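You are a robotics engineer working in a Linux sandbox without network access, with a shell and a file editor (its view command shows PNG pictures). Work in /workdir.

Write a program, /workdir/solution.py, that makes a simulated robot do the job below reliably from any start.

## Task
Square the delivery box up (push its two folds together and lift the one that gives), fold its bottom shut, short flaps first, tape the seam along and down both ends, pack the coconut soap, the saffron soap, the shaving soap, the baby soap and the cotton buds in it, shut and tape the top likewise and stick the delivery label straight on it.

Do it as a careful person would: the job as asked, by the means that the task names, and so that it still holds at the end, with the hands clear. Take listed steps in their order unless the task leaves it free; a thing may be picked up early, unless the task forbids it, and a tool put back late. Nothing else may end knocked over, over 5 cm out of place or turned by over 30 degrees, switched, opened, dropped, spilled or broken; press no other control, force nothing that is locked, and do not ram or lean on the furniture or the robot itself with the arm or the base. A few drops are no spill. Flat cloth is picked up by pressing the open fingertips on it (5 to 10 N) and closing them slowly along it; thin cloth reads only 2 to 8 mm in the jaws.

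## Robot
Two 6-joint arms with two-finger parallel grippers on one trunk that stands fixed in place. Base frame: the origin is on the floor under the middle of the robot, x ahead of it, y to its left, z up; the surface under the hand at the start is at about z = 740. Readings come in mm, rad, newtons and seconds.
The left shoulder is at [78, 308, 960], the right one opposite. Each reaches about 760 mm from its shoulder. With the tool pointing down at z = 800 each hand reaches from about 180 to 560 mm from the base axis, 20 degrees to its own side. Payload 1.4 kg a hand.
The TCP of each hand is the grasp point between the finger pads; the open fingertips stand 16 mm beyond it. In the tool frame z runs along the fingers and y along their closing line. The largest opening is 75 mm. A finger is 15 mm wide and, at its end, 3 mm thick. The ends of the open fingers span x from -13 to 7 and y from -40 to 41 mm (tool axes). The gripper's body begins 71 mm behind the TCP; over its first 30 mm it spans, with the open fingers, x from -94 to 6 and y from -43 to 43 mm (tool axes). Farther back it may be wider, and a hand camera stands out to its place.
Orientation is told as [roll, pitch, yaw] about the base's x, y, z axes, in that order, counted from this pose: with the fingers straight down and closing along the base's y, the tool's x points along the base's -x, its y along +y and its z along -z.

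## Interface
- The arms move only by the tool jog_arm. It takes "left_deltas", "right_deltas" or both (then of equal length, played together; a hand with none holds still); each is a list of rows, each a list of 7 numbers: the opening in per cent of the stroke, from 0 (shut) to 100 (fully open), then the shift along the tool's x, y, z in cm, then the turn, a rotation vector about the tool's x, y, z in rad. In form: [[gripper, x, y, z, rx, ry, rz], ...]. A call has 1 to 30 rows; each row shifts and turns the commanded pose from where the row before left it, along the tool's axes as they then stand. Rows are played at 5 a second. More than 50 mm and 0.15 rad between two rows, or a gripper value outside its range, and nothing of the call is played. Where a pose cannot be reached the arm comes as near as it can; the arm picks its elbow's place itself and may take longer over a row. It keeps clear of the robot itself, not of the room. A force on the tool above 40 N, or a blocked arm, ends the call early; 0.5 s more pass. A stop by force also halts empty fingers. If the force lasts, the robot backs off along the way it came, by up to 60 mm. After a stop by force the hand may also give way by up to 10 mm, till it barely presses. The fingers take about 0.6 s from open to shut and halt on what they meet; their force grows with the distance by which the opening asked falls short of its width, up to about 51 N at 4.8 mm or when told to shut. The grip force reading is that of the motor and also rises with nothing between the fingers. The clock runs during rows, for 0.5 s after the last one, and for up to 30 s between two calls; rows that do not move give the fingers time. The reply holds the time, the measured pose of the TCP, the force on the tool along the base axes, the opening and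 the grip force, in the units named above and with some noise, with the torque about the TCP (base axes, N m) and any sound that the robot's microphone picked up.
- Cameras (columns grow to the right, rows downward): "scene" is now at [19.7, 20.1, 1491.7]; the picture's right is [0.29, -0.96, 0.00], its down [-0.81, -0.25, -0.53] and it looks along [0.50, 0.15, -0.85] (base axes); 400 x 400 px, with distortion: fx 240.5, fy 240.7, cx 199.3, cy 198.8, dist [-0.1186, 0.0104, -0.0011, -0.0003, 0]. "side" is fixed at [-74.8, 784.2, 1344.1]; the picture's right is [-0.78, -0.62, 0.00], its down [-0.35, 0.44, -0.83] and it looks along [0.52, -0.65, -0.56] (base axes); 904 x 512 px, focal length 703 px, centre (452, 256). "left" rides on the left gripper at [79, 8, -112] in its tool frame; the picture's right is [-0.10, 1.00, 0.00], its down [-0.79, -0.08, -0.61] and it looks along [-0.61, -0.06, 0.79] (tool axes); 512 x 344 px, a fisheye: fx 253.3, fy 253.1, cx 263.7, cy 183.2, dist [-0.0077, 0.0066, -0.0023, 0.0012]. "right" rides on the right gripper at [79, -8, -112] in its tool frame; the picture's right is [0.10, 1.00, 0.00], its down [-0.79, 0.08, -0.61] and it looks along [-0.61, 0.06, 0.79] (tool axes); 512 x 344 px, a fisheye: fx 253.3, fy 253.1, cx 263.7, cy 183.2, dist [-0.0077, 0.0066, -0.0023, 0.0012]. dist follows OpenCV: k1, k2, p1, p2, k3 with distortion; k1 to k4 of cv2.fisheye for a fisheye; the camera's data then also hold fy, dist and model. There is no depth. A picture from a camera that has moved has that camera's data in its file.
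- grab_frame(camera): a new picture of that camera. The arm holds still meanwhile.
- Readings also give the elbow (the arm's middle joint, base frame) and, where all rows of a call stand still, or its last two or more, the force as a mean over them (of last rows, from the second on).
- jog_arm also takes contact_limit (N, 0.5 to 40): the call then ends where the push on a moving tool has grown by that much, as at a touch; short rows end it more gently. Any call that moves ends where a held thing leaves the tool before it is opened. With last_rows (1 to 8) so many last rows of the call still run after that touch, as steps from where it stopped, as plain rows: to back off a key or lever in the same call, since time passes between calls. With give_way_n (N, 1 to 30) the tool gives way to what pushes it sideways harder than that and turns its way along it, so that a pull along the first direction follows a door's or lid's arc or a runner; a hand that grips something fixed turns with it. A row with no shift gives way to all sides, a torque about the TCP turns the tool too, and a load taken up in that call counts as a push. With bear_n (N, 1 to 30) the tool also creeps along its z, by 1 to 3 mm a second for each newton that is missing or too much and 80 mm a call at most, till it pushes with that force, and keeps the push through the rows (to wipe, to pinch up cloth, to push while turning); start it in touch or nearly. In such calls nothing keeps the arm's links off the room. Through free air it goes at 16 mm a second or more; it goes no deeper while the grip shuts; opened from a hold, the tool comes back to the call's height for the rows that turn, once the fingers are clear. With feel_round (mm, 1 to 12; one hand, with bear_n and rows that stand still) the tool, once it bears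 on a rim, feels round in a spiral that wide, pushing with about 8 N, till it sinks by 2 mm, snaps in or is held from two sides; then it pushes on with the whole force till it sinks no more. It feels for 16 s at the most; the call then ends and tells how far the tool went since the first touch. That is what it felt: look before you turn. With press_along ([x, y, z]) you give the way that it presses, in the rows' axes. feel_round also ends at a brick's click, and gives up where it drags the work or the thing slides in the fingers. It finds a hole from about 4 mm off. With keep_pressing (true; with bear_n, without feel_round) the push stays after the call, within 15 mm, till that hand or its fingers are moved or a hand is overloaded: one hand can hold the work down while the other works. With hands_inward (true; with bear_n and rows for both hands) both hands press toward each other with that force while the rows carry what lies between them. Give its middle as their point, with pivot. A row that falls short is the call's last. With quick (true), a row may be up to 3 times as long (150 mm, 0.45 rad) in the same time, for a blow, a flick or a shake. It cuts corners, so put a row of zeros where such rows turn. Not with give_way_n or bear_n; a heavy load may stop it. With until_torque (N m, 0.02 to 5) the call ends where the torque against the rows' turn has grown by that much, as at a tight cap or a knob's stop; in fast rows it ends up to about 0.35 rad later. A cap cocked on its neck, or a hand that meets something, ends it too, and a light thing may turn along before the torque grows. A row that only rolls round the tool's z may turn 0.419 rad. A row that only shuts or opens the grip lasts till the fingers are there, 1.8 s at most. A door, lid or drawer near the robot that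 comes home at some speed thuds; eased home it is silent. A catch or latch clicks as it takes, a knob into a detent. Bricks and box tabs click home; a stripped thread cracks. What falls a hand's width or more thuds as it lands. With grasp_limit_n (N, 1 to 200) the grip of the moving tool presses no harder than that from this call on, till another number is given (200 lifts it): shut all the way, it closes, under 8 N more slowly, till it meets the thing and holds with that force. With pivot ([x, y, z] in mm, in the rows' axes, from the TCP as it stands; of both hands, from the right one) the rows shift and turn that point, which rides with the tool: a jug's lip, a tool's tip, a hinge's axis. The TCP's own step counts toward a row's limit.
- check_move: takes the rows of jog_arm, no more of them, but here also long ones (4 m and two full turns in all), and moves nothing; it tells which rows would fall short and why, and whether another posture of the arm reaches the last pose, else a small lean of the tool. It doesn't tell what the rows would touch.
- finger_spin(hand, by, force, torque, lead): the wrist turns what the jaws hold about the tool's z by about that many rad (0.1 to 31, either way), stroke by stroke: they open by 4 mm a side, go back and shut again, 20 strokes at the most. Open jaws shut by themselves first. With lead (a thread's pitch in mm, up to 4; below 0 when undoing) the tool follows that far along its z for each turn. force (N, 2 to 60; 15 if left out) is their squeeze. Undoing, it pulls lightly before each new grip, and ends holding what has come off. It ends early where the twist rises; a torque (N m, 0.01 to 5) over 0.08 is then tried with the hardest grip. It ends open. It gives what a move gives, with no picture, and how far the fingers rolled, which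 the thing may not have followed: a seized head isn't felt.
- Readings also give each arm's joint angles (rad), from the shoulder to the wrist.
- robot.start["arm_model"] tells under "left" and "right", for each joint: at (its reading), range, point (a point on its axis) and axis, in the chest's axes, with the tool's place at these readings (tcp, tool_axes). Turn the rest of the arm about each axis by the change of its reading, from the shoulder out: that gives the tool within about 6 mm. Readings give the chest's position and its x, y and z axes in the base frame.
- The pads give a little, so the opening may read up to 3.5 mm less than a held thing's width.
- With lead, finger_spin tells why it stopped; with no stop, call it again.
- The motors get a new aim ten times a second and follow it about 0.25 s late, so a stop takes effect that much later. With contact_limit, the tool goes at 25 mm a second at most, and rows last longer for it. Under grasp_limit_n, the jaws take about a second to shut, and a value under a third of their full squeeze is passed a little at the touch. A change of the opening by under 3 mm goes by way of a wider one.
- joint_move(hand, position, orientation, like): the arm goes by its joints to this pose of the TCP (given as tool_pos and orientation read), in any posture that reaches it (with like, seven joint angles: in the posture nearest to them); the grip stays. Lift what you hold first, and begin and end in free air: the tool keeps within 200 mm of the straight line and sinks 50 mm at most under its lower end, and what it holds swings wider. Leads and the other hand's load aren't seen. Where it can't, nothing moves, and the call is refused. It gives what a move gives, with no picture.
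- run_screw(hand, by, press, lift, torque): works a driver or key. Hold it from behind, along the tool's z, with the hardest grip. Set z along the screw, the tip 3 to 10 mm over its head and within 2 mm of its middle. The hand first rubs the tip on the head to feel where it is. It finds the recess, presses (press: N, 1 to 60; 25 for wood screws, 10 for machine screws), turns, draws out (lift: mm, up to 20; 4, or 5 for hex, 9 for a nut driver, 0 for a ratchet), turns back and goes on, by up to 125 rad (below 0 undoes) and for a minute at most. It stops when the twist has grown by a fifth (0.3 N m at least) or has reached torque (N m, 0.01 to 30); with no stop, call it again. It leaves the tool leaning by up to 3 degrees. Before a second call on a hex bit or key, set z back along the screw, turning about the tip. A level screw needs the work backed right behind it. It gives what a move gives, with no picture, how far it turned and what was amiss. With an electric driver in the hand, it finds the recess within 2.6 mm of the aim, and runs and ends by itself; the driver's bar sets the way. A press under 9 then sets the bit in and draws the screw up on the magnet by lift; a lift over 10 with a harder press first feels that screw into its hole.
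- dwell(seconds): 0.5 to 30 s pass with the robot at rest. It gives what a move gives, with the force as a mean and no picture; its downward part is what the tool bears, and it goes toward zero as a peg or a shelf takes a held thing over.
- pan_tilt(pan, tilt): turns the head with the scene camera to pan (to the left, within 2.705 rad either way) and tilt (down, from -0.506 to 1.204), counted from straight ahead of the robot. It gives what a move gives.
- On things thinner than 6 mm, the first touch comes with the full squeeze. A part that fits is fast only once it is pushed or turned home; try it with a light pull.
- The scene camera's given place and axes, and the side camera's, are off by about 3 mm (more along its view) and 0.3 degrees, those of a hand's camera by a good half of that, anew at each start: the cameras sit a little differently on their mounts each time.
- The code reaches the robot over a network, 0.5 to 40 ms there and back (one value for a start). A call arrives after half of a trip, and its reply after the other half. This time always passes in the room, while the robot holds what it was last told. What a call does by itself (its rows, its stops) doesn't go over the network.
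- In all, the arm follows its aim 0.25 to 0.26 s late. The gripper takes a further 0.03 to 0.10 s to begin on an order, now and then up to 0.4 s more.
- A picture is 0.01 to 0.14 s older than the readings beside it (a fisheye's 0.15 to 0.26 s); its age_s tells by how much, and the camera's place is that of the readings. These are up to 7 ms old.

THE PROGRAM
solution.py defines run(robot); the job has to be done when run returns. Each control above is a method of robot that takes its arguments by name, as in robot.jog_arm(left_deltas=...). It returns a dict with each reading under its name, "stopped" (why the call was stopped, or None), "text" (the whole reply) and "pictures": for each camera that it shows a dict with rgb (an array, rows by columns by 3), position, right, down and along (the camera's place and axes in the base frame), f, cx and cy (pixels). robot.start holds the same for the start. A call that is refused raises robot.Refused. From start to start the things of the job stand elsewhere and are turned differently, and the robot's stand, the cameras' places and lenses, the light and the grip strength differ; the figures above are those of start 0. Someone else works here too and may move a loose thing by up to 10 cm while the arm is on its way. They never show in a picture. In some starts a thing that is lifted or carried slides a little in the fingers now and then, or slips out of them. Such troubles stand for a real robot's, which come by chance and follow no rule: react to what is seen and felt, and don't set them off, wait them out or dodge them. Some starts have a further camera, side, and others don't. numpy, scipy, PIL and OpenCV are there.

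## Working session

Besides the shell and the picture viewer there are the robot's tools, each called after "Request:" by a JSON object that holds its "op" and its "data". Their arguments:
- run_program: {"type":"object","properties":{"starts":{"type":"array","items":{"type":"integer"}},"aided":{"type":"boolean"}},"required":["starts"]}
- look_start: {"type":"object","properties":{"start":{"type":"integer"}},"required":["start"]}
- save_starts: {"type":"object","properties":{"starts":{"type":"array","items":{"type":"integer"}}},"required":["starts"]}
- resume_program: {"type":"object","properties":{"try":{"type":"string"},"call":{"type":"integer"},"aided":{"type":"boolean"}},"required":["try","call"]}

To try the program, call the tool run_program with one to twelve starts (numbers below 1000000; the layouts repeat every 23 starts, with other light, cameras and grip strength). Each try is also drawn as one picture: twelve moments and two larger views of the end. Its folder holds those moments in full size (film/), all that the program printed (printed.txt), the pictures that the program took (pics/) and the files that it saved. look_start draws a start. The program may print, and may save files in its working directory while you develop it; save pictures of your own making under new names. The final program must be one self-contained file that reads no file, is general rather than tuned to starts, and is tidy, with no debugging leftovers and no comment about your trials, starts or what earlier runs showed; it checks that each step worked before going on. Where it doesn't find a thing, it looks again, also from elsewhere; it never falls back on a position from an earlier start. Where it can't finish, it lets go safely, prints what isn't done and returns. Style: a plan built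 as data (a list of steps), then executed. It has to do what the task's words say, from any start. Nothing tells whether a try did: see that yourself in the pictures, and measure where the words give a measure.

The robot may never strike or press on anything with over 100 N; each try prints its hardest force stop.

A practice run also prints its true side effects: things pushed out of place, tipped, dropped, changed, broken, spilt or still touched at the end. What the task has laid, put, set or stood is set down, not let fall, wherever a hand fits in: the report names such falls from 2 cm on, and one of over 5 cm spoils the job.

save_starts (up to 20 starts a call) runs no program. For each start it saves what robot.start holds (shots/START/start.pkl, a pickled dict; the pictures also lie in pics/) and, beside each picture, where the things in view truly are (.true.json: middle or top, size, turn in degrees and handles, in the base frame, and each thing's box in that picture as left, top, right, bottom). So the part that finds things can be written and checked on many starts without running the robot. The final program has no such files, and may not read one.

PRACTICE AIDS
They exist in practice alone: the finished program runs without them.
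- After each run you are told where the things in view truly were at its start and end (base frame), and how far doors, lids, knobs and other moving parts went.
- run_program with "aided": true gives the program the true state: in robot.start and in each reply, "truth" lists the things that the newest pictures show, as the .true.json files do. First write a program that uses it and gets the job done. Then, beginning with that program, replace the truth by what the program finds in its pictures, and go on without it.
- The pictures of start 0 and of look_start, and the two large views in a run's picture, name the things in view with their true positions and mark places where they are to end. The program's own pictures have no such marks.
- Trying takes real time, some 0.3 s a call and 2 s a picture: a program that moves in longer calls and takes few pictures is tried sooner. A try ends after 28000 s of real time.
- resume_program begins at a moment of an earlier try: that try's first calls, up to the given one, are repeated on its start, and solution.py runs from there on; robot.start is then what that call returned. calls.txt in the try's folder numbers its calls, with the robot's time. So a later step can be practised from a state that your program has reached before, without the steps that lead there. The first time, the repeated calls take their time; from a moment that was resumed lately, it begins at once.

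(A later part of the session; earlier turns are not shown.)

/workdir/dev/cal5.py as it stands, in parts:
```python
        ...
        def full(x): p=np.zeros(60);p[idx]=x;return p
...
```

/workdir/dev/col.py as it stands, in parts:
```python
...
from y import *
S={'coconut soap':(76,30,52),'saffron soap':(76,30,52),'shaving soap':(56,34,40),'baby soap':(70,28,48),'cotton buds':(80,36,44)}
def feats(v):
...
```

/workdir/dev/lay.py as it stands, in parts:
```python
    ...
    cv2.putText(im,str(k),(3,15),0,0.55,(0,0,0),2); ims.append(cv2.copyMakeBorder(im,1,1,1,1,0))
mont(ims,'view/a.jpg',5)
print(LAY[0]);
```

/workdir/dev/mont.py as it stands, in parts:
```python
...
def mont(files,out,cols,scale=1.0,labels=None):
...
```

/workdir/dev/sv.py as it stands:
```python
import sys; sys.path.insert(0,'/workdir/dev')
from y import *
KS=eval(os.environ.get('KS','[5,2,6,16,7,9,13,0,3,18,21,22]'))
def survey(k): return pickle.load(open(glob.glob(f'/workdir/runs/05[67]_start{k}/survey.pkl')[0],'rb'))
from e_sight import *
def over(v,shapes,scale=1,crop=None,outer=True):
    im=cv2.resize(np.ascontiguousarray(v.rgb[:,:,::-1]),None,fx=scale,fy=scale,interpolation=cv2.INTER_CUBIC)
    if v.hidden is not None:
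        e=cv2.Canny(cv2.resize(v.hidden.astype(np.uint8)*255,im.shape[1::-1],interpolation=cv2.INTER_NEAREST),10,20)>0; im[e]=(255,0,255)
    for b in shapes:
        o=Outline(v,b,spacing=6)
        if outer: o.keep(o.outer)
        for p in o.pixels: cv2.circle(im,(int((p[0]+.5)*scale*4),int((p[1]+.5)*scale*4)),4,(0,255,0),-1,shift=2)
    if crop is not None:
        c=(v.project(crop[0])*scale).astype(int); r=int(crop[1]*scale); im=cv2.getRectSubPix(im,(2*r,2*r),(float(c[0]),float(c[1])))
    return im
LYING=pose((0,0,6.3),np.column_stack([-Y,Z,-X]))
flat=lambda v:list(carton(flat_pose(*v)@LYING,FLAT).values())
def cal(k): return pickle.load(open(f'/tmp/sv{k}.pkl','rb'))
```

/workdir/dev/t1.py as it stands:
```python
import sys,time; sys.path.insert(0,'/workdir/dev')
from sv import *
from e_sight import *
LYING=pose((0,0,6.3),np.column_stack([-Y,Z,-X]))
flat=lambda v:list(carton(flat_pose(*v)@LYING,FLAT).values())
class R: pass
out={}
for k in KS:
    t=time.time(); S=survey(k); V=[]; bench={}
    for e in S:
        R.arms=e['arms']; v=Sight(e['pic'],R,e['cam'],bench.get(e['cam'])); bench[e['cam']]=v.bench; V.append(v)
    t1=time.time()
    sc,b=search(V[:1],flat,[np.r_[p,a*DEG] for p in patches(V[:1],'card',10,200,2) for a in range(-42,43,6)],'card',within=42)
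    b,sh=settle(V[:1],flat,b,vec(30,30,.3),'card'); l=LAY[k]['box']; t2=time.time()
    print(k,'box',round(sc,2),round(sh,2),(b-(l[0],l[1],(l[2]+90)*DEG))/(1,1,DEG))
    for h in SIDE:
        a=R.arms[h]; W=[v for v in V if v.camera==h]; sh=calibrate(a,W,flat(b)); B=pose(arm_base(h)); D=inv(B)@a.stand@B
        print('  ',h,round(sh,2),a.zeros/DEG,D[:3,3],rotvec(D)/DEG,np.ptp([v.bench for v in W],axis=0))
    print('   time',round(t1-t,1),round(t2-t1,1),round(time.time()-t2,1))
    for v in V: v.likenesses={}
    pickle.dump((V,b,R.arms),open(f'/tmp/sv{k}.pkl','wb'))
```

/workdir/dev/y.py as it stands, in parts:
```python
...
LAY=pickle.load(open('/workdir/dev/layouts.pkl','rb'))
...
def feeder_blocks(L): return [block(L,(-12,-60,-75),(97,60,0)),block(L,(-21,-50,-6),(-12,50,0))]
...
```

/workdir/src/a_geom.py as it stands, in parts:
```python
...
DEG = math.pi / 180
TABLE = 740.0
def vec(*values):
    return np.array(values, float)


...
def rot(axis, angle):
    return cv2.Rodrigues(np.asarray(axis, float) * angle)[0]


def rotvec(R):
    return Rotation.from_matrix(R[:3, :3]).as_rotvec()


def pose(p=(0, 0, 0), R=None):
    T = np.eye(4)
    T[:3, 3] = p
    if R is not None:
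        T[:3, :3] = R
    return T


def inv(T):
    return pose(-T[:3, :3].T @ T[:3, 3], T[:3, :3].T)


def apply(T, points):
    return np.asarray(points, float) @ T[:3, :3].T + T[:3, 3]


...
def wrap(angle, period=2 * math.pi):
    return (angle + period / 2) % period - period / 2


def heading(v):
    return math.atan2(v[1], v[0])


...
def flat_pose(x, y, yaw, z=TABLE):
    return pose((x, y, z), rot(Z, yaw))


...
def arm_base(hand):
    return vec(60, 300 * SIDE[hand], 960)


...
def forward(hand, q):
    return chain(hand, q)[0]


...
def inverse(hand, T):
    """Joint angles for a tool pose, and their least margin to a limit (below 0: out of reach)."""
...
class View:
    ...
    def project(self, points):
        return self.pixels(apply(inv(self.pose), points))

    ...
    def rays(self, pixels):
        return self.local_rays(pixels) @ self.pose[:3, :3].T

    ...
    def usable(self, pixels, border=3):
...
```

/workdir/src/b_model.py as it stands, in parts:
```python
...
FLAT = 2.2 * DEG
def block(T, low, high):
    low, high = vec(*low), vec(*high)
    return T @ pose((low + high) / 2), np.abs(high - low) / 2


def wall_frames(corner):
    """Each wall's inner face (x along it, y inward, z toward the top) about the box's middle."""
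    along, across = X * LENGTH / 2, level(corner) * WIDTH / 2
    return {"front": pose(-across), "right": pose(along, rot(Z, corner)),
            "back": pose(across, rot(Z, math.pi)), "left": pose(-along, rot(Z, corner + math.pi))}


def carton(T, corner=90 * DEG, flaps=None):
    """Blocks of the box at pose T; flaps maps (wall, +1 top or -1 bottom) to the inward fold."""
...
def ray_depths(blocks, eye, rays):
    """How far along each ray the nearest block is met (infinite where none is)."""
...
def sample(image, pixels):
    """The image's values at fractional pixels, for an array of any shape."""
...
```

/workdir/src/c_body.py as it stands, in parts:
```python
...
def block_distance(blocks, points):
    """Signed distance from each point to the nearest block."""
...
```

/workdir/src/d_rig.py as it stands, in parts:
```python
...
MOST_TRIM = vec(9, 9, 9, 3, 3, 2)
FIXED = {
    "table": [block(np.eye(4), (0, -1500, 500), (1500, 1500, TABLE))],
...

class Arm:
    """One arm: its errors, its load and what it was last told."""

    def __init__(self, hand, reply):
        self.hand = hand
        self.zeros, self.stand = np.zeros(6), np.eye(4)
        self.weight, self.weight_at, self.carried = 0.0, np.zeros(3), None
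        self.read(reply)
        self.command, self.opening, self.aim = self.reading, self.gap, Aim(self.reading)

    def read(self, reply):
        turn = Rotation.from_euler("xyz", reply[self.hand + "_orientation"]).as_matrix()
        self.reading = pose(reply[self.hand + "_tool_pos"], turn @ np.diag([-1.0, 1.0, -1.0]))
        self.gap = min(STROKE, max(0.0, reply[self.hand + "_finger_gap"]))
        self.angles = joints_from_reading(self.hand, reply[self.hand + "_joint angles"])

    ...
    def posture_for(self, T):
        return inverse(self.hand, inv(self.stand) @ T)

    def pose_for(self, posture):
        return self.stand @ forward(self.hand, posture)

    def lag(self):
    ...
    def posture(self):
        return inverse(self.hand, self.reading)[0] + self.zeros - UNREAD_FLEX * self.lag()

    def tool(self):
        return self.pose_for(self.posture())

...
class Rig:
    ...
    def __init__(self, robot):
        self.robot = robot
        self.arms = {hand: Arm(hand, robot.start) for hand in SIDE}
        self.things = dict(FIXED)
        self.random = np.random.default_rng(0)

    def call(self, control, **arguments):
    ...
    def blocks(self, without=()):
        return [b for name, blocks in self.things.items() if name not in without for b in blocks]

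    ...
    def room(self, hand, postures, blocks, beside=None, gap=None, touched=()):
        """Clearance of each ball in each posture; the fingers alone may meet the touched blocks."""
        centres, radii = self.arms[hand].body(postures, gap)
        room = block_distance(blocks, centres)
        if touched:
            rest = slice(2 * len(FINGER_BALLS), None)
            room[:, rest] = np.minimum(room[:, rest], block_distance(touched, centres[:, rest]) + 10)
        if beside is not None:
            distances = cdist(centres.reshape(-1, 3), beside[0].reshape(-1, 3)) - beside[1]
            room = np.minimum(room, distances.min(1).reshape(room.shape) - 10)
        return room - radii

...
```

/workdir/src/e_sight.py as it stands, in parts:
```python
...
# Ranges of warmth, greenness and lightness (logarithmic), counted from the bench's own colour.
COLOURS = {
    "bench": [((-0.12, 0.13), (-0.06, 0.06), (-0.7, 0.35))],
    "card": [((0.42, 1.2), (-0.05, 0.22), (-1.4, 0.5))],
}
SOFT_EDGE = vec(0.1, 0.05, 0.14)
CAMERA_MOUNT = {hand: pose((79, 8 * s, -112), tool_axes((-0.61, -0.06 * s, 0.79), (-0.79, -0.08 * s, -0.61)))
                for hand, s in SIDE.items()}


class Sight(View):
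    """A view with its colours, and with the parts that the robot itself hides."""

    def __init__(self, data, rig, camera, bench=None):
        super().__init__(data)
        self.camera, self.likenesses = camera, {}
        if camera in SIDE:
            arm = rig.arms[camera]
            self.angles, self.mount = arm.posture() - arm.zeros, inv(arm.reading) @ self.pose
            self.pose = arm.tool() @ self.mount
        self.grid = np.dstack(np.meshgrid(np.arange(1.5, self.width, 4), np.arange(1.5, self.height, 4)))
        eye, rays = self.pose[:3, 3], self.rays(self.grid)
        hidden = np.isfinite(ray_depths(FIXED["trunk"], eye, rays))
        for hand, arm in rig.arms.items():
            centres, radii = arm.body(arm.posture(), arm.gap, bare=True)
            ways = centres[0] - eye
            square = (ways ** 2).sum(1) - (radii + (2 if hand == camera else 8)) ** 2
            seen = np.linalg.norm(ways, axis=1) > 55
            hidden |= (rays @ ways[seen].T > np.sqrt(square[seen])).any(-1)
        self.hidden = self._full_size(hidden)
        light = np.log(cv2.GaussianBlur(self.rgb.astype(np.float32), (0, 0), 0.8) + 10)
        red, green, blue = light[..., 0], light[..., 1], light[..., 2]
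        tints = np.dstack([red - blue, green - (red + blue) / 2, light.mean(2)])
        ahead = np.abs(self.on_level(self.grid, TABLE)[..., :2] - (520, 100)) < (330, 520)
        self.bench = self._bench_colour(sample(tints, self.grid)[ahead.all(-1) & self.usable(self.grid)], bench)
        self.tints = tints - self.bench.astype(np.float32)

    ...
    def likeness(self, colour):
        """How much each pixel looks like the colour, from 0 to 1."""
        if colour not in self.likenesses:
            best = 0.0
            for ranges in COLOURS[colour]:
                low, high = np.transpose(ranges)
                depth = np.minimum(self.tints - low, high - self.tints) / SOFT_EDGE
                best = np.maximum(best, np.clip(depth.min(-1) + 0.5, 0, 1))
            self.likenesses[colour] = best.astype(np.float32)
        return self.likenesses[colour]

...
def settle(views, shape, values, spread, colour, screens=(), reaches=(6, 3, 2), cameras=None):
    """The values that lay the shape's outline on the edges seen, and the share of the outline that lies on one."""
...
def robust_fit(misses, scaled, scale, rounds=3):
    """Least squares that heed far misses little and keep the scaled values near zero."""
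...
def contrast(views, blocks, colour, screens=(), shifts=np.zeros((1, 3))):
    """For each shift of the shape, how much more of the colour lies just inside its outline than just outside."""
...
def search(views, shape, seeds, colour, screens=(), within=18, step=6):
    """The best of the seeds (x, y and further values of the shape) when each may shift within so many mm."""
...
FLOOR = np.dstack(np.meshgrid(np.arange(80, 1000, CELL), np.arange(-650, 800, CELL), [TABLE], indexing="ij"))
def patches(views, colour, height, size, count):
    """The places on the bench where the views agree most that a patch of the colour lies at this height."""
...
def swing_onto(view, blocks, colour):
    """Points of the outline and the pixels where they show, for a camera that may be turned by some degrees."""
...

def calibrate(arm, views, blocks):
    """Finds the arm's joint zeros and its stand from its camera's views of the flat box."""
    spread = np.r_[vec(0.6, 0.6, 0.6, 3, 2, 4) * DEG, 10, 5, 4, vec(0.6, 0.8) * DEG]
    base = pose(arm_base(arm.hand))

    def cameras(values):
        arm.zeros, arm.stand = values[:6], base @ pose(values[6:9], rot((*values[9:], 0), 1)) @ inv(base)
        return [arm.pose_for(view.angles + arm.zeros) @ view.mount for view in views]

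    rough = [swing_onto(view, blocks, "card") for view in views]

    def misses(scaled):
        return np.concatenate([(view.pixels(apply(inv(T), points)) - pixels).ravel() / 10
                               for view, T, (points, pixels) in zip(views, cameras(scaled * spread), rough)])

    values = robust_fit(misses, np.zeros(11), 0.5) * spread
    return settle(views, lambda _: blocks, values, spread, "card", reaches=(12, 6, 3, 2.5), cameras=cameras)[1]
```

```bash
cd /workdir && python3 - <<'E'
s=open('src/d_rig.py').read()
s=s.replace('''        self.zeros, self.stand = np.zeros(6), np.eye(4)
''','''        self.zeros, self.stand, self.camera_seat = np.zeros(6), np.eye(4), np.eye(4)
''')
s=s.replace('''        return inverse(self.hand, inv(self.stand) @ T)

    def pose_for(self, posture):
        return self.stand @ forward(self.hand, posture)
''','''        posture, margin = inverse(self.hand, inv(self.stand) @ T)
        return posture - droop(posture), margin

    def pose_for(self, posture):
        return self.stand @ forward(self.hand, posture + droop(posture))
''')
s=s.replace('''class Arm:
''','''def droop(posture):
    """How far the hand's own weight bends the wrist beyond what its motors read."""
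    pitch = posture[1] + posture[2] + posture[3] - math.pi / 2
    sideways = math.sin(pitch) * math.sin(posture[4])
    return vec(0, 0, 0, 0.42 * math.tanh(3 * math.cos(pitch)), -0.27 * math.tanh(3 * sideways), 0) * DEG


class Arm:
''')
open('src/d_rig.py','w').write(s)
s=open('src/e_sight.py').read()
s=s.replace("self.pose = arm.tool() @ self.mount\n","self.pose = arm.tool() @ self.mount @ arm.camera_seat\n")
s=s[:s.index("def calibrate")]+'''def calibrate(arm, views, blocks):
    """Finds the arm's joint zeros, its stand and its camera's seat from that camera's views of the flat box."""
    usual = np.r_[vec(0, 1.3, -0.45, 0, 0, 0) * DEG, 0, 0, 0, 0, -DEG, np.zeros(6)]
    spread = np.r_[vec(0.6, 0.5, 0.5, 3, 2, 4) * DEG, 12, 8, 4, vec(0.4, 0.4) * DEG, 1, 1, 2, np.full(3, 0.2 * DEG)] / 3
    base = pose(arm_base(arm.hand))

    def cameras(values):
        arm.zeros, arm.stand = values[:6], base @ pose(values[6:9], rot((*values[9:11], 0), 1)) @ inv(base)
        arm.camera_seat = pose(values[11:14], rot(values[14:], 1))
        return [arm.pose_for(view.angles + arm.zeros) @ view.mount @ arm.camera_seat for view in views]

    rough = [swing_onto(view, blocks, "card") for view in views]

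    def misses(scaled):
        return np.concatenate([(view.pixels(apply(inv(T), points)) - pixels).ravel() / 50
                               for view, T, (points, pixels) in zip(views, cameras(usual + scaled * spread), rough)])

    values = usual + robust_fit(misses, np.zeros(len(usual)), 0.1) * spread
    return settle(views, lambda _: blocks, values, spread, "card", reaches=(14, 9, 6, 4, 3, 2.5), cameras=cameras)[1]
'''
open('src/e_sight.py','w').write(s)
s=open('dev/t1.py').read()
s=s.replace("R.arms=e['arms'];","R.arms=e['arms']; Arm.camera_seat=np.eye(4);").replace(",np.ptp([v.bench for v in W],axis=0))",",a.camera_seat[:3,3],rotvec(a.camera_seat)/DEG)")
open('dev/t1.py','w').write(s)
E
python3 dev/t1.py | grep -v -e time -e box
```

```text
   left 0.86 [-0.22  1.09 -0.36  0.25 -0.19 -4.82] [ 7.04  7.72 -2.78] [-0.13 -0.96  0.  ] [ 0.4  -0.06 -1.35] [-0.06  0.07 -0.01]
   right 0.8 [-0.57  1.18 -0.3  -0.04  2.21 -1.06] [ 4.66 -1.04 -1.09] [-0.13 -1.23  0.  ] [ 0.1   0.62 -0.98] [-0.03  0.03  0.01]
   left 0.85 [ 0.4   1.16  0.02  0.05  0.94 -1.83] [-3.56  8.18  0.93] [-0.31 -1.07  0.  ] [-0.47  0.36  2.74] [-0.13 -0.11 -0.03]
   right 0.86 [ 0.6   1.26  0.46 -0.61 -1.48 -3.26] [-1.97  9.62  1.7 ] [ 0.32 -1.37  0.  ] [-0.06 -0.12 -3.32] [0.01 0.05 0.04]
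   left 0.91 [ 0.47  1.6  -0.19  3.16  0.05 -2.01] [13.69 -0.93  0.72] [-0.1  -1.06  0.  ] [-0.05 -0.56  2.63] [-0.01  0.03  0.03]
   right 0.8 [ 0.25  1.04 -0.6  -3.81  0.65 -5.65] [-12.57  -4.93  -0.09] [ 0.02 -1.08  0.  ] [ 0.45 -0.08 -2.52] [-0.06  0.12  0.03]
   left 0.82 [-0.38  1.1   0.01 -0.03  2.05  4.58] [ 3.42 -5.2   0.23] [-0.2  -1.12  0.  ] [-0.71  0.27 -0.34] [-0.15 -0.02  0.08]
   right 0.83 [-0.07  1.46 -0.15 -0.86  1.63  0.44] [ 3.2  -8.05  0.06] [-0.06 -1.46  0.  ] [ 0.61 -0.05  1.36] [-0.08  0.24  0.12]
   left 0.9 [ 0.81  1.2  -0.87 -0.58 -2.34  1.68] [-10.66   5.72   1.02] [ 0.15 -0.73  0.  ] [-0.01  0.36 -0.85] [-0.18 -0.05 -0.03]
   right 0.89 [-0.33  1.17 -0.33  1.8   2.    5.12] [ 1.52 -6.48 -2.65] [ 0.05 -0.94  0.  ] [-0.21  0.35  0.62] [-0.09 -0.07 -0.02]
   left 0.87 [-0.28  1.06 -0.31 -0.82  1.3  -1.35] [-6.55 -3.43 -0.22] [-0.33 -1.17  0.  ] [ 0.82 -0.07  1.9 ] [-0.03  0.16  0.03]
   right 0.84 [ 0.08  1.65 -0.07  4.77 -0.36  2.79] [17.36 -3.45 -0.95] [ 0.08 -0.99  0.  ] [ 0.11 -0.12  1.31] [-0.    0.11  0.08]
   left 0.96 [ 0.47  1.45 -0.12  2.56 -1.28 -0.47] [14.9   6.32  0.53] [ 0.22 -1.04  0.  ] [-0.76 -0.3   1.63] [-0.02 -0.1   0.  ]
   right 0.9 [ 0.82  1.29  0.18 -2.64 -2.48  1.63] [-7.97  0.78  1.44] [ 0.65 -1.22  0.  ] [-0.27 -0.5  -0.22] [-0.03 -0.01  0.03]
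   left 0.82 [0.1  1.11 0.13 4.12 0.37 3.39] [11.83  2.33 -4.05] [-0.45 -0.98  0.  ] [ 0.37  0.51 -0.06] [-0.31  0.04 -0.  ]
   right 0.81 [-0.47  1.58 -0.31 -1.95  0.7  -1.54] [-15.9    5.65   0.45] [-0.14 -1.3   0.  ] [ 0.63 -0.09  0.44] [-0.05  0.2   0.08]
   left 0.9 [ 0.45  0.95 -0.17  1.24  0.12 -0.63] [-2.48 -2.06 -2.33] [-0.48 -1.16  0.  ] [-0.48 -0.52 -1.89] [-0.05 -0.05  0.01]
   right 0.85 [ 0.76  1.35 -0.45 -1.81 -1.84 -4.27] [-13.18  -1.54   2.1 ] [ 0.03 -1.16  0.  ] [ 0.54 -0.64  0.04] [-0.1   0.01 -0.06]
   left 0.84 [-0.31  1.26 -0.31  1.21  0.1   0.39] [10.87 -1.52 -0.99] [-0.28 -1.12  0.  ] [-0.15  0.11  2.59] [-0.29 -0.02  0.  ]
   right 0.86 [ 0.12  1.47 -0.18 -1.56 -1.69  2.94] [-3.47 -4.36  0.93] [ 0.16 -1.28  0.  ] [ 0.07 -1.07  1.62] [-0.09  0.02  0.02]
   left 0.91 [ 0.19  1.49 -0.14  0.77  0.45  2.75] [4.5  5.63 1.53] [-0.11 -1.17  0.  ] [-0.18 -0.77 -2.91] [-0.09 -0.04 -0.01]
   right 0.91 [ 0.06  1.28 -0.54 -0.37  0.28 -0.12] [-1.34  4.12 -0.44] [ 0.28 -1.    0.  ] [0.43 0.16 2.87] [-0.13  0.13  0.05]
   left 0.93 [ 0.5   1.28 -0.16 -0.45 -0.58  0.02] [-4.52  0.23  0.01] [-0.17 -1.11  0.  ] [ 0.82 -0.44 -0.81] [-0.09  0.23  0.08]
   right 0.88 [ 0.06  1.37  0.24 -0.38  1.59 -2.67] [ 1.52 -6.54  0.61] [ 0.12 -1.36  0.  ] [ 1.18 -0.22  0.36] [-0.23  0.23  0.04]
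```

```bash
cd /workdir
cat >> dev/sv.py <<'E'
SZ={'coconut soap':(76,30,52),'saffron soap':(76,30,52),'shaving soap':(56,34,40),'baby soap':(70,28,48),'cotton buds':(80,36,44)}
def towards(k,b):
    l=LAY[k]['box']; return flat_pose(*b)@inv(flat_pose(l[0],l[1],(l[2]+90)*DEG))
E
cat > dev/t5.py <<'E'
import sys,time; sys.path.insert(0,'/workdir/dev')
from sv import *
D={}
for k in KS:
    V,b,A=cal(k); C=towards(k,b); l=LAY[k]
    B={n:[(C@flat_pose(x[0],x[1],x[2]*DEG,740+SZ[n][2]/2),vec(*SZ[n])/2)] for n,x in l['goods'].items()}
    B['card']=[(flat_pose(*b,747),vec(168,120,5))]; F=C@flat_pose(*l['feeder'][:2],(l['feeder'][2]+90)*DEG,815)@pose((-38,0,0)); G=C@flat_pose(*l['gun'][:2],l['gun'][2]*DEG,769)
    B['label']=[block(F,(-45,-29,0),(45,29,1))]; B['feeder']=feeder_blocks(F); B['handle']=[block(G,(-153,-29,-15),(-26,-6,15))]; B['gun']=[block(G,(-20,-63,-29),(154,63,29))]
    B['bench']=[block(flat_pose(*b),(-60,-220,-3),(170,220,0))]
    for v in V:
        px=np.dstack(np.meshgrid(np.arange(0,v.width,2.),np.arange(0,v.height,2.))); rays=v.rays(px)
        d=np.array([ray_depths(x,v.pose[:3,3],rays) for x in B.values()]); lab=np.where(np.isfinite(d.min(0))&v.usable(px),d.argmin(0),-1)
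        for i,n in enumerate(B):
            m=ndimage.binary_erosion(lab==i,iterations=1 if v.camera=='scene' else 2); t=v.tints[::2,::2][m]
            if len(t)>10: D.setdefault(n,[]).append(t[np.random.randint(len(t),size=1500 if v.camera=='scene' else 300)])
ims=[]
for n,t in D.items():
    if n=='gun': continue
    t=np.vstack(t); print(n,*np.percentile(t,[3,15,50,85,97],axis=0).T)
    if n in('baby soap','bench','shaving soap','coconut soap','saffron soap'):
      for j,(lo,hi) in ((1,(-.4,.2)),(2,(-1.6,.8))):
        w=(-.6,.6) if n[1]!='a' or n[0]=='b' else (0,1.8)
        H=np.histogram2d(t[:,j],t[:,0],120,[(lo,hi),w])[0][::-1]; im=cv2.resize(cv2.applyColorMap((255*(H/H.max())**.4).astype(np.uint8),cv2.COLORMAP_INFERNO),(360,360),interpolation=0)
        im[::60,::3]=200; im[::3,::60]=200; cv2.putText(im,f'{n} {w} {lo,hi}',(25,15),0,.45,(255,255,255)); ims.append(im)
mont(ims[::2]+ims[1::2],'view/a.jpg',5,0.9)
E
python3 dev/t5.py
```

```text
coconut soap [0.19 0.22 0.24 0.27 0.32] [-0.01 -0.    0.01  0.01  0.02] [-0.83 -0.04  0.26  0.46  0.52]
saffron soap [0.28 0.48 1.05 1.19 1.28] [-0.31 -0.29 -0.24 -0.08  0.  ] [-0.87 -0.63 -0.3  -0.1   0.12]
shaving soap [0.06 0.09 0.12 0.2  0.28] [-0.03 -0.02 -0.01  0.01  0.02] [-1.14 -0.95 -0.63 -0.32  0.07]
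baby soap [-0.29 -0.23 -0.14  0.12  0.24] [-0.01  0.    0.01  0.02  0.03] [-0.78 -0.15  0.11  0.25  0.34]
cotton buds [0.   0.03 0.06 0.2  0.27] [0.03 0.12 0.34 0.39 0.43] [-0.76 -0.48 -0.14 -0.02  0.11]
card [-0.02  0.08  0.73  0.79  0.82] [-0.01  0.01  0.07  0.08  0.09] [-0.47 -0.21 -0.11 -0.    0.13]
label [0.16 0.18 0.21 0.23 0.25] [-0.01 -0.01 -0.    0.    0.01] [-0.01  0.26  0.46  0.56  0.65]
feeder [0.02 0.04 0.08 0.15 0.22] [-0.03 -0.02 -0.01 -0.    0.01] [-1.46 -1.25 -0.75 -0.5  -0.33]
handle [-0.01  0.23  1.22  1.41  1.54] [-0.56 -0.53 -0.45 -0.06  0.  ] [-0.99 -0.84 -0.59 -0.26  0.06]
bench [-0.03 -0.01  0.66  0.77  0.8 ] [-0.01 -0.    0.05  0.08  0.09] [-0.56 -0.24 -0.11  0.01  0.09]
```

View /workdir/view/a.jpg

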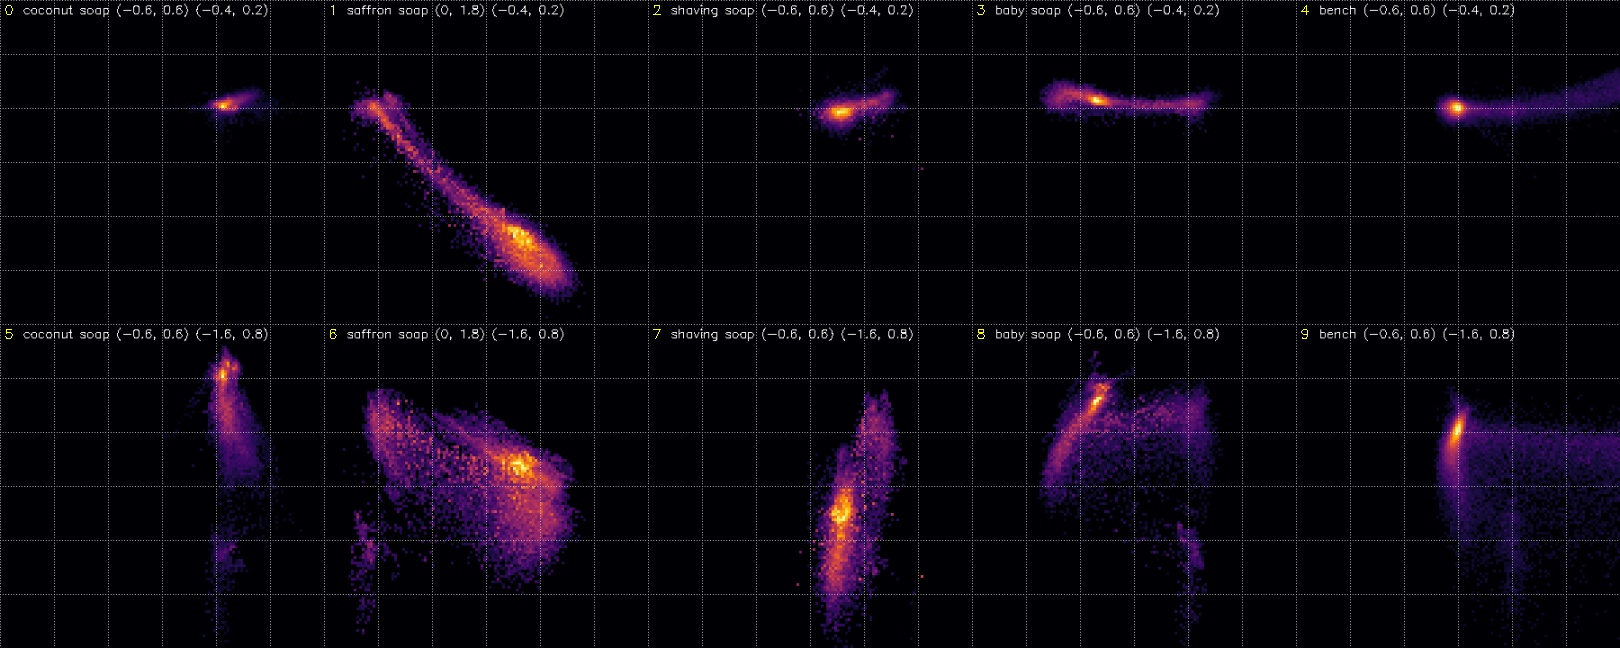

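```bash
cd /workdir && python3 -c "
import sys; sys.path.insert(0,'dev')
from sv import *
for k,P in ((5,[(63,446),(420,537),(73,164),(487,238)]),(2,[(205,507),(545,571),(221,245),(616,307)])):
    v=cal(k)[0][0]; P=np.array(P)/3.6+(110,20)-.5
    f=lambda x:(v.project(apply(flat_pose(*x[:3])@pose(R=rot(Y,x[3])),[(0,x[4],0),(0,-x[4],0),(0,x[4],x[5]),(0,-x[4],x[5])]))-P).ravel()
    r=least_squares(f,[600,200,0,.3,170,270]); print(r.x/[1,1,DEG,DEG,1,1],r.fun)
"
```

```text
[602.14 267.19  -3.65  30.88 211.5  301.17] [-0.01  0.13 -0.1  -0.15 -0.01 -0.1   0.09  0.11]
[592.08 103.03   0.86  30.96 210.25 300.19] [ 0.08 -0.17  0.05  0.18 -0.05  0.12 -0.05 -0.14]
```

```bash
cd /workdir && python3 - <<'E'
s=open('src/e_sight.py').read()
a=s.index("COLOURS = {"); b=s.index("CAMERA_MOUNT")
s=s[:a]+'''COLOURS = {
    "bench": ((-0.07, 0.065), (-0.04, 0.04), (-0.85, 0.4)),
    "card": ((0.42, 1.5), (-0.03, 0.22), (-1.5, 0.5)),
    "white": ((0.13, 0.42), (-0.045, 0.05), (-0.35, 1.2)),
    "paper": ((0.1, 0.42), (-0.045, 0.05), (0.05, 1.2)),
    "red": ((0.55, 2.0), (-0.8, -0.1), (-1.5, 0.4)),
    "charcoal": ((0.055, 0.28), (-0.045, 0.045), (-1.7, -0.27)),
    "slate": ((0.0, 0.2), (-0.05, 0.03), (-2.2, -0.33)),
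    "blue": ((-0.5, -0.075), (-0.04, 0.07), (-0.9, 0.7)),
    "green": ((-0.12, 0.4), (0.17, 0.7), (-1.2, 0.4)),
}
SOFT_EDGE = vec(0.05, 0.03, 0.14)
'''+s[b:]
a=s.index("            best = 0.0\n"); b=s.index("        return self.likenesses[colour]")
s=s[:a]+'''            low, high = np.transpose(COLOURS[colour])
            depth = np.minimum(self.tints - low, high - self.tints) / SOFT_EDGE
            self.likenesses[colour] = np.clip(depth.min(-1) + 0.5, 0, 1).astype(np.float32)
'''+s[b:]
open('src/e_sight.py','w').write(s)
s=open('src/b_model.py').read()
s=s.replace('''def wall_frames(''','''def placed(T, blocks):
    return [(T @ middle, half) for middle, half in blocks]


def disc(T, radius, low, high):
    side = radius * math.tan(math.pi / 12)
    return [block(T @ pose(R=rot(Z, k * math.pi / 6)), (-radius, -side, low), (radius, side, high)) for k in range(6)]


def lattice(blocks, spacing=15.0):
    """Points that fill the blocks."""
    return np.vstack([apply(T, np.stack(np.meshgrid(*[np.linspace(-h, h, int(2 * h / spacing) + 2) for h in half]), -1))
                     .reshape(-1, 3) for T, half in blocks])


def wall_frames(''')
open('src/b_model.py','w').write(s)
s=open('src/d_rig.py').read()
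s=s.replace('''        room = block_distance(blocks, centres)
''','''        room = np.minimum(block_distance(blocks, centres), self.clutter(centres))
''').replace('''        self.things = dict(FIXED)
''','''        self.things = dict(FIXED)
        self.clutter = lambda points: points[..., 2] - (TABLE + TALLEST)
''').replace('''FIXED = {''','''TALLEST = 185.0
FIXED = {''')
open('src/d_rig.py','w').write(s)
E
cat > src/f_things.py <<'E'
from e_sight import *

# ----------------------------------------------------------------------------------------------
# The things of the job, and the bench round them
# ----------------------------------------------------------------------------------------------

HERE = np.eye(4)
LYING = pose((0, 0, 6.3), np.column_stack([-Y, Z, -X]))
GOODS = {
    "coconut soap": ("white", (76, 30, 52)),
    "saffron soap": ("red", (76, 30, 52)),
    "shaving soap": ("charcoal", (56, 34, 40)),
    "baby soap": ("blue", (70, 28, 48)),
    "cotton buds": ("green", (80, 36, 44)),
}
LABEL = [block(HERE, (-45, -29, -0.1), (45, 29, 0.1))]
LABEL_ON_FEEDER = pose((0, 0, 75))
GUN_LYING = pose((0, 0, 29))
GUN_HANDLE = block(HERE, (-153, -29, -15), (-16, -6, 15))
GUN_RED = [GUN_HANDLE] + disc(pose((38, 8, 0)), 36, 24, 25)
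GUN_SOLID = [GUN_HANDLE, block(HERE, (-18, -50, -29), (94, 63, 29)), block(HERE, (94, -63, -29), (154, 20, 29))]


class Kind:
    """A thing that stands on the bench: what shows of it in its colour, and what it fills."""

    def __init__(self, colour, seen, yaws, solid=None, patch=None, size=None):
        self.colour, self.seen, self.yaws, self.solid = colour, seen, yaws, solid or seen
        self.patch = seen[0][0][:3, 3] if patch is None else vec(*patch)
        self.size = size or seen[0][1][:2].sum()

    def shape(self, values):
        return placed(flat_pose(*values), self.seen)

    def refine(self, views, T, screens=(), reaches=(6, 3, 2)):
        """The pose near T that fits the views, and how well it does (0 to 1)."""
        start = (*T[:2, 3], heading(T[:3, 0]))
        values, share = settle(views, self.shape, start, vec(10, 10, 0.2), self.colour, screens, reaches)
        return flat_pose(*values), (share + contrast(views, self.shape(values), self.colour, screens)[0]) / 2

    def find(self, views, screens=(), count=4):
        results = []
        for place in patches(views, self.colour, self.patch[2], self.size, count):
            point = vec(*place, TABLE + self.patch[2])
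            seeing = sorted((view for view in views if view.usable(view.project(point))),
                            key=lambda view: np.linalg.norm(view.pose[:3, 3] - point))[:4] or views[:1]
            seeds = [np.r_[place - (rot(Z, yaw * DEG) @ self.patch)[:2], yaw * DEG] for yaw in self.yaws]
            _, values = search(seeing[:2], self.shape, seeds, self.colour, screens, 6 * max(3, round(self.size / 28)))
            results.append(self.refine(seeing, flat_pose(*values), screens))
        return max(results, key=lambda result: result[1])


def packet(colour, size):
    return Kind(colour, [(pose((0, 0, size[2] / 2)), vec(*size) / 2)], range(0, 180, 15))


BOARD_FACE = block(pose(R=rot(Y, 31 * DEG)), (0, -210, 0), (3, 210, 300))
FEEDER = [block(HERE, (-12, -60, 0), (97, 60, 75)), block(HERE, (-21, -50, 69), (-12, 50, 75))]
KINDS = {
    "box": Kind("card", list(carton(LYING, FLAT).values()), range(-42, 43, 6),
                [block(HERE, (-122, -171, 0), (122, 171, 13))], (0, 0, 10), 200),
    "board": Kind("white", [BOARD_FACE], range(-10, 11, 5), [BOARD_FACE, block(HERE, (15, -210, 0), (170, 210, 6))], size=420),
    "feeder": Kind("slate", FEEDER[:1], range(-36, 37, 9), FEEDER + placed(LABEL_ON_FEEDER, LABEL), size=150),
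    "gun": Kind("red", placed(GUN_LYING, GUN_RED), range(-130, -20, 6), placed(GUN_LYING, GUN_SOLID), (-10, 0, 45), 180),
    **{name: packet(*looks) for name, looks in GOODS.items()},
}


class Ground:
    """The bench's extent, and the distance to whatever stands on it besides the known things."""

    def __init__(self, views, known):
        heights = np.arange(0, TALLEST + 10, 10.0)
        bare, covered = np.zeros(FLOOR.shape[:2], bool), np.zeros(FLOOR.shape[:2], bool)
        clear = []
        for view in views:
            bench = ndimage.binary_opening(view.likeness("bench") > 0.5, np.ones((3, 3)))
            things = view.covered([(T, half + 7) for T, half in known])
            clear.append((bench | things).astype(np.float32))
            pixels = view.project(FLOOR)
            seen = view.usable(pixels) & (np.linalg.norm(FLOOR - view.pose[:3, 3], axis=-1) < 2.4 * (view.pose[2, 3] - TABLE))
            bare |= seen & (sample(bench.astype(np.float32), pixels) > 0.9)
            covered |= seen & (sample(clear[-1], pixels) < 0.5)
        labels, _ = ndimage.label(ndimage.binary_opening(bare, np.ones((3, 3))) | (block_distance(known, FLOOR) < 12))
        cells = FLOOR[bare & (labels == np.bincount(labels[bare & (labels > 0)]).argmax())][:, :2]
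        frame = flat_pose(0, 0, wrap(cv2.minAreaRect(cells.astype(np.float32))[2] * DEG, math.pi / 2))
        low, high = np.percentile(cells @ frame[:2, :2], (0.3, 99.7), axis=0)
        self.bench = block(frame, (*low, -500), (*high, 500))
        self.beyond = [block(frame, (low[0], low[1] - 900, 0), (high[0], low[1] - 25, 50)),
                       block(frame, (high[0] + 10, -1500, 0), (high[0] + 300, 1500, 900))]
        covered &= ~bare & (block_distance([self.bench], FLOOR) < -14) & (block_distance(known, FLOOR) > 8)
        covered = ndimage.binary_opening(covered, np.ones((2, 2)))
        columns = FLOOR[covered][:, None] + heights[:, None] * Z
        empty = np.zeros(columns.shape[:2], bool)
        for view, image in zip(views, clear):
            pixels, ways = view.project(columns), columns - view.pose[:3, 3]
            far = np.linalg.norm(ways, axis=-1)
            empty |= (view.usable(pixels) & (sample(image, pixels) > 0.9)
                      & (ray_depths(known, view.pose[:3, 3], ways / far[..., None]) > far))
        self.top = np.full(FLOOR.shape[:2], -1.0)
        self.top[covered] = np.where(empty.any(1), heights[empty.argmax(1)] + 10, TALLEST)
        filled = ndimage.maximum_filter(self.top, 2)[::2, ::2, None] >= np.arange(0, 320, 10.0)
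        self.distances = np.minimum(10 * ndimage.distance_transform_edt(~filled), 500) - 5

    def clutter(self, points):
        index = np.moveaxis(points - FLOOR[0, 0], -1, 0) / 10
        return ndimage.map_coordinates(self.distances, index, order=1, mode="nearest")

    def inside(self, points):
        return -block_distance([self.bench], points)
E
cat > dev/t6.py <<'E'
import sys,time; sys.path.insert(0,'/workdir/dev')
from sv import *
from f_things import *
ims=[];maps=[]
for k in KS:
    V,b,A=cal(k); C=towards(k,b); l=LAY[k]; t=time.time()
    if len(V)>17: V=V[:1]+V[1:13:2]+V[13:15]+V[15:27:2]+V[27:]
    TR={n:flat_pose(x[0],x[1],x[2]*DEG) for n,x in l['goods'].items()}; TR['feeder']=flat_pose(*l['feeder'][:2],(l['feeder'][2]+90)*DEG)@pose((-38,0,0)); TR['gun']=flat_pose(*l['gun'][:2],l['gun'][2]*DEG)
    P={'box':flat_pose(*b)}; known=lambda:[x for n,T in P.items() for x in placed(T,KINDS[n].solid)]; print(k,end=' ')
    for n in list(KINDS)[1:]:
        T,sc=KINDS[n].find(V[:1] if n=='board' else V,known()); P[n]=T
        D=inv(C@TR[n])@T if n in TR else T
        print(n[:3],'%.2f (%.0f %.0f %.0f)'%(sc,*D[:2,3],wrap(heading(D[:3,0]),np.pi)/DEG),end=' ')
    t1=time.time(); G=Ground(V,known()); print('| %.0f %.1f'%(t1-t,time.time()-t1),apply(G.bench[0],-G.bench[1])[:2].round(),round(heading(G.bench[0][:3,0])/DEG,1))
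    im=np.zeros(FLOOR.shape,np.uint8); im[G.inside(FLOOR)>0]=(90,60,30); im[block_distance(known(),FLOOR+Z*5)<0]=(0,160,0); m=G.top>0; im[m]=np.c_[0*G.top[m],255-G.top[m]*1.25,255+0*G.top[m]]
    maps.append(cv2.resize(im[::-1,::-1],None,fx=1.5,fy=1.5,interpolation=0)); pickle.dump((P,G,A),open(f'/tmp/sc{k}.pkl','wb'))
mont(maps,'view/a.jpg',4,1,[str(k) for k in KS])
E
python3 dev/t6.py
```

```text
5 boa 0.42 (803 -330 -0) fee 0.64 (-3 -2 1) gun 0.67 (84 48 10) coc 0.49 (347 -151 -89) saf 0.76 (3 2 -0) sha 0.67 (2 -1 1) bab 0.57 (-6 -1 -1) cot 0.72 (3 0 -0) | 6 4.8 [ 190. -320.] 0.0
2 boa 0.45 (798 -754 1) fee 0.56 (-1 -2 -0) gun 0.71 (42 6 -1) coc 0.80 (-0 -3 -0) saf 0.38 (285 -319 -63) sha 0.90 (0 0 1) bab 0.78 (-0 -1 0) cot 0.84 (-1 1 -0) | 5 7.0 [ 180. -415.] 0.0
6 boa 0.67 (88 -380 -1) fee 0.70 (3 -1 1) gun 0.42 (-61 1 -5) coc 0.87 (-1 2 1) saf 0.89 (5 -1 2) sha 0.63 (4 2 3) bab 0.82 (-2 2 -1) cot 0.81 (8 1 3) | 5 6.4 [ 380. -376.] 0.3
16 boa 0.76 (800 768 1) fee 0.62 (1 -3 -1) gun 0.43 (-44 2 -2) coc 0.40 (85 361 -7) saf 0.83 (2 -1 -0) sha 0.76 (0 -2 2) bab 0.78 (-2 -1 0) cot 0.86 (-2 1 0) | 5 6.3 [ 380. -410.] 0.0
7 boa 0.45 (838 -445 0) fee 0.41 (3 0 6) gun 0.33 (-36 -0 -4) coc 0.90 (0 2 -0) saf 0.80 (-2 1 1) sha 0.85 (-2 -2 -1) bab 0.76 (-1 0 1) cot 0.88 (-1 -3 -1) | 7 5.8 [ 230. -420.] 0.0
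9 boa 0.42 (795 -382 -0) fee 0.63 (-3 0 0) gun 0.67 (-4 -4 -8) coc 0.46 (-79 332 20) saf 0.91 (1 -2 0) sha 0.75 (-1 2 0) bab 0.85 (-2 -0 -1) cot 0.88 (-1 -1 -0) | 6 6.9 [ 180. -475.] 0.0
13 boa 0.69 (89 -377 -1) fee 0.66 (4 -2 1) gun 0.37 (-33 15 -8) coc 0.90 (2 -2 2) saf 0.88 (-3 1 1) sha 0.79 (-4 -2 1) bab 0.76 (1 -0 -0) cot 0.85 (-0 -5 0) | 10 10.0 [ 380. -370.] 0.0
0 boa 0.41 (838 -340 -0) fee 0.33 (8 -8 5) gun 0.42 (-36 -3 -8) coc 0.41 (294 277 -33) saf 0.62 (-3 -1 -1) sha 0.72 (-1 2 1) bab 0.60 (4 2 -10) cot 0.68 (4 0 2) | 9 6.0 [ 225. -270.] 0.0
3 boa 0.85 (25 -476 -0) fee 0.62 (-3 -1 -0) gun 0.42 (-25 2 -4) coc 0.48 (108 -353 34) saf 0.81 (-2 1 -0) sha 0.83 (-1 -2 -0) bab 0.82 (1 2 -1) cot 0.90 (-0 2 -1) | 9 7.6 [ 277. -326.] 0.3
18 boa 0.81 (29 -391 -0) fee 0.77 (-2 -2 -0) gun 0.36 (-38 3 -3) coc 0.93 (0 -0 -1) saf 0.39 (140 322 26) sha 0.78 (-2 0 0) bab 0.69 (-1 -0 -1) cot 0.88 (0 1 -1) | 9 8.2 [ 286. -341.] 0.3
21 boa 0.48 (850 -638 -0) fee 0.64 (1 -2 1) gun 0.75 (7 0 -7) coc 0.48 (604 43 12) saf 0.42 (-32 25 -76) sha 0.70 (-1 0 -1) bab 0.81 (2 1 -0) cot 0.91 (-2 -0 -0) | 5 4.7 [ 237. -313.] 0.5
22 boa 0.64 (64 94 0) fee 0.68 (-3 -1 1) gun 0.49 (-14 3 -6) coc 0.45 (308 127 -28) saf 0.90 (2 -2 0) sha 0.79 (-4 1 -1) bab 0.76 (1 2 1) cot 0.76 (-1 -2 0) | 6 9.2 [ 325. -370.] 0.0
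```

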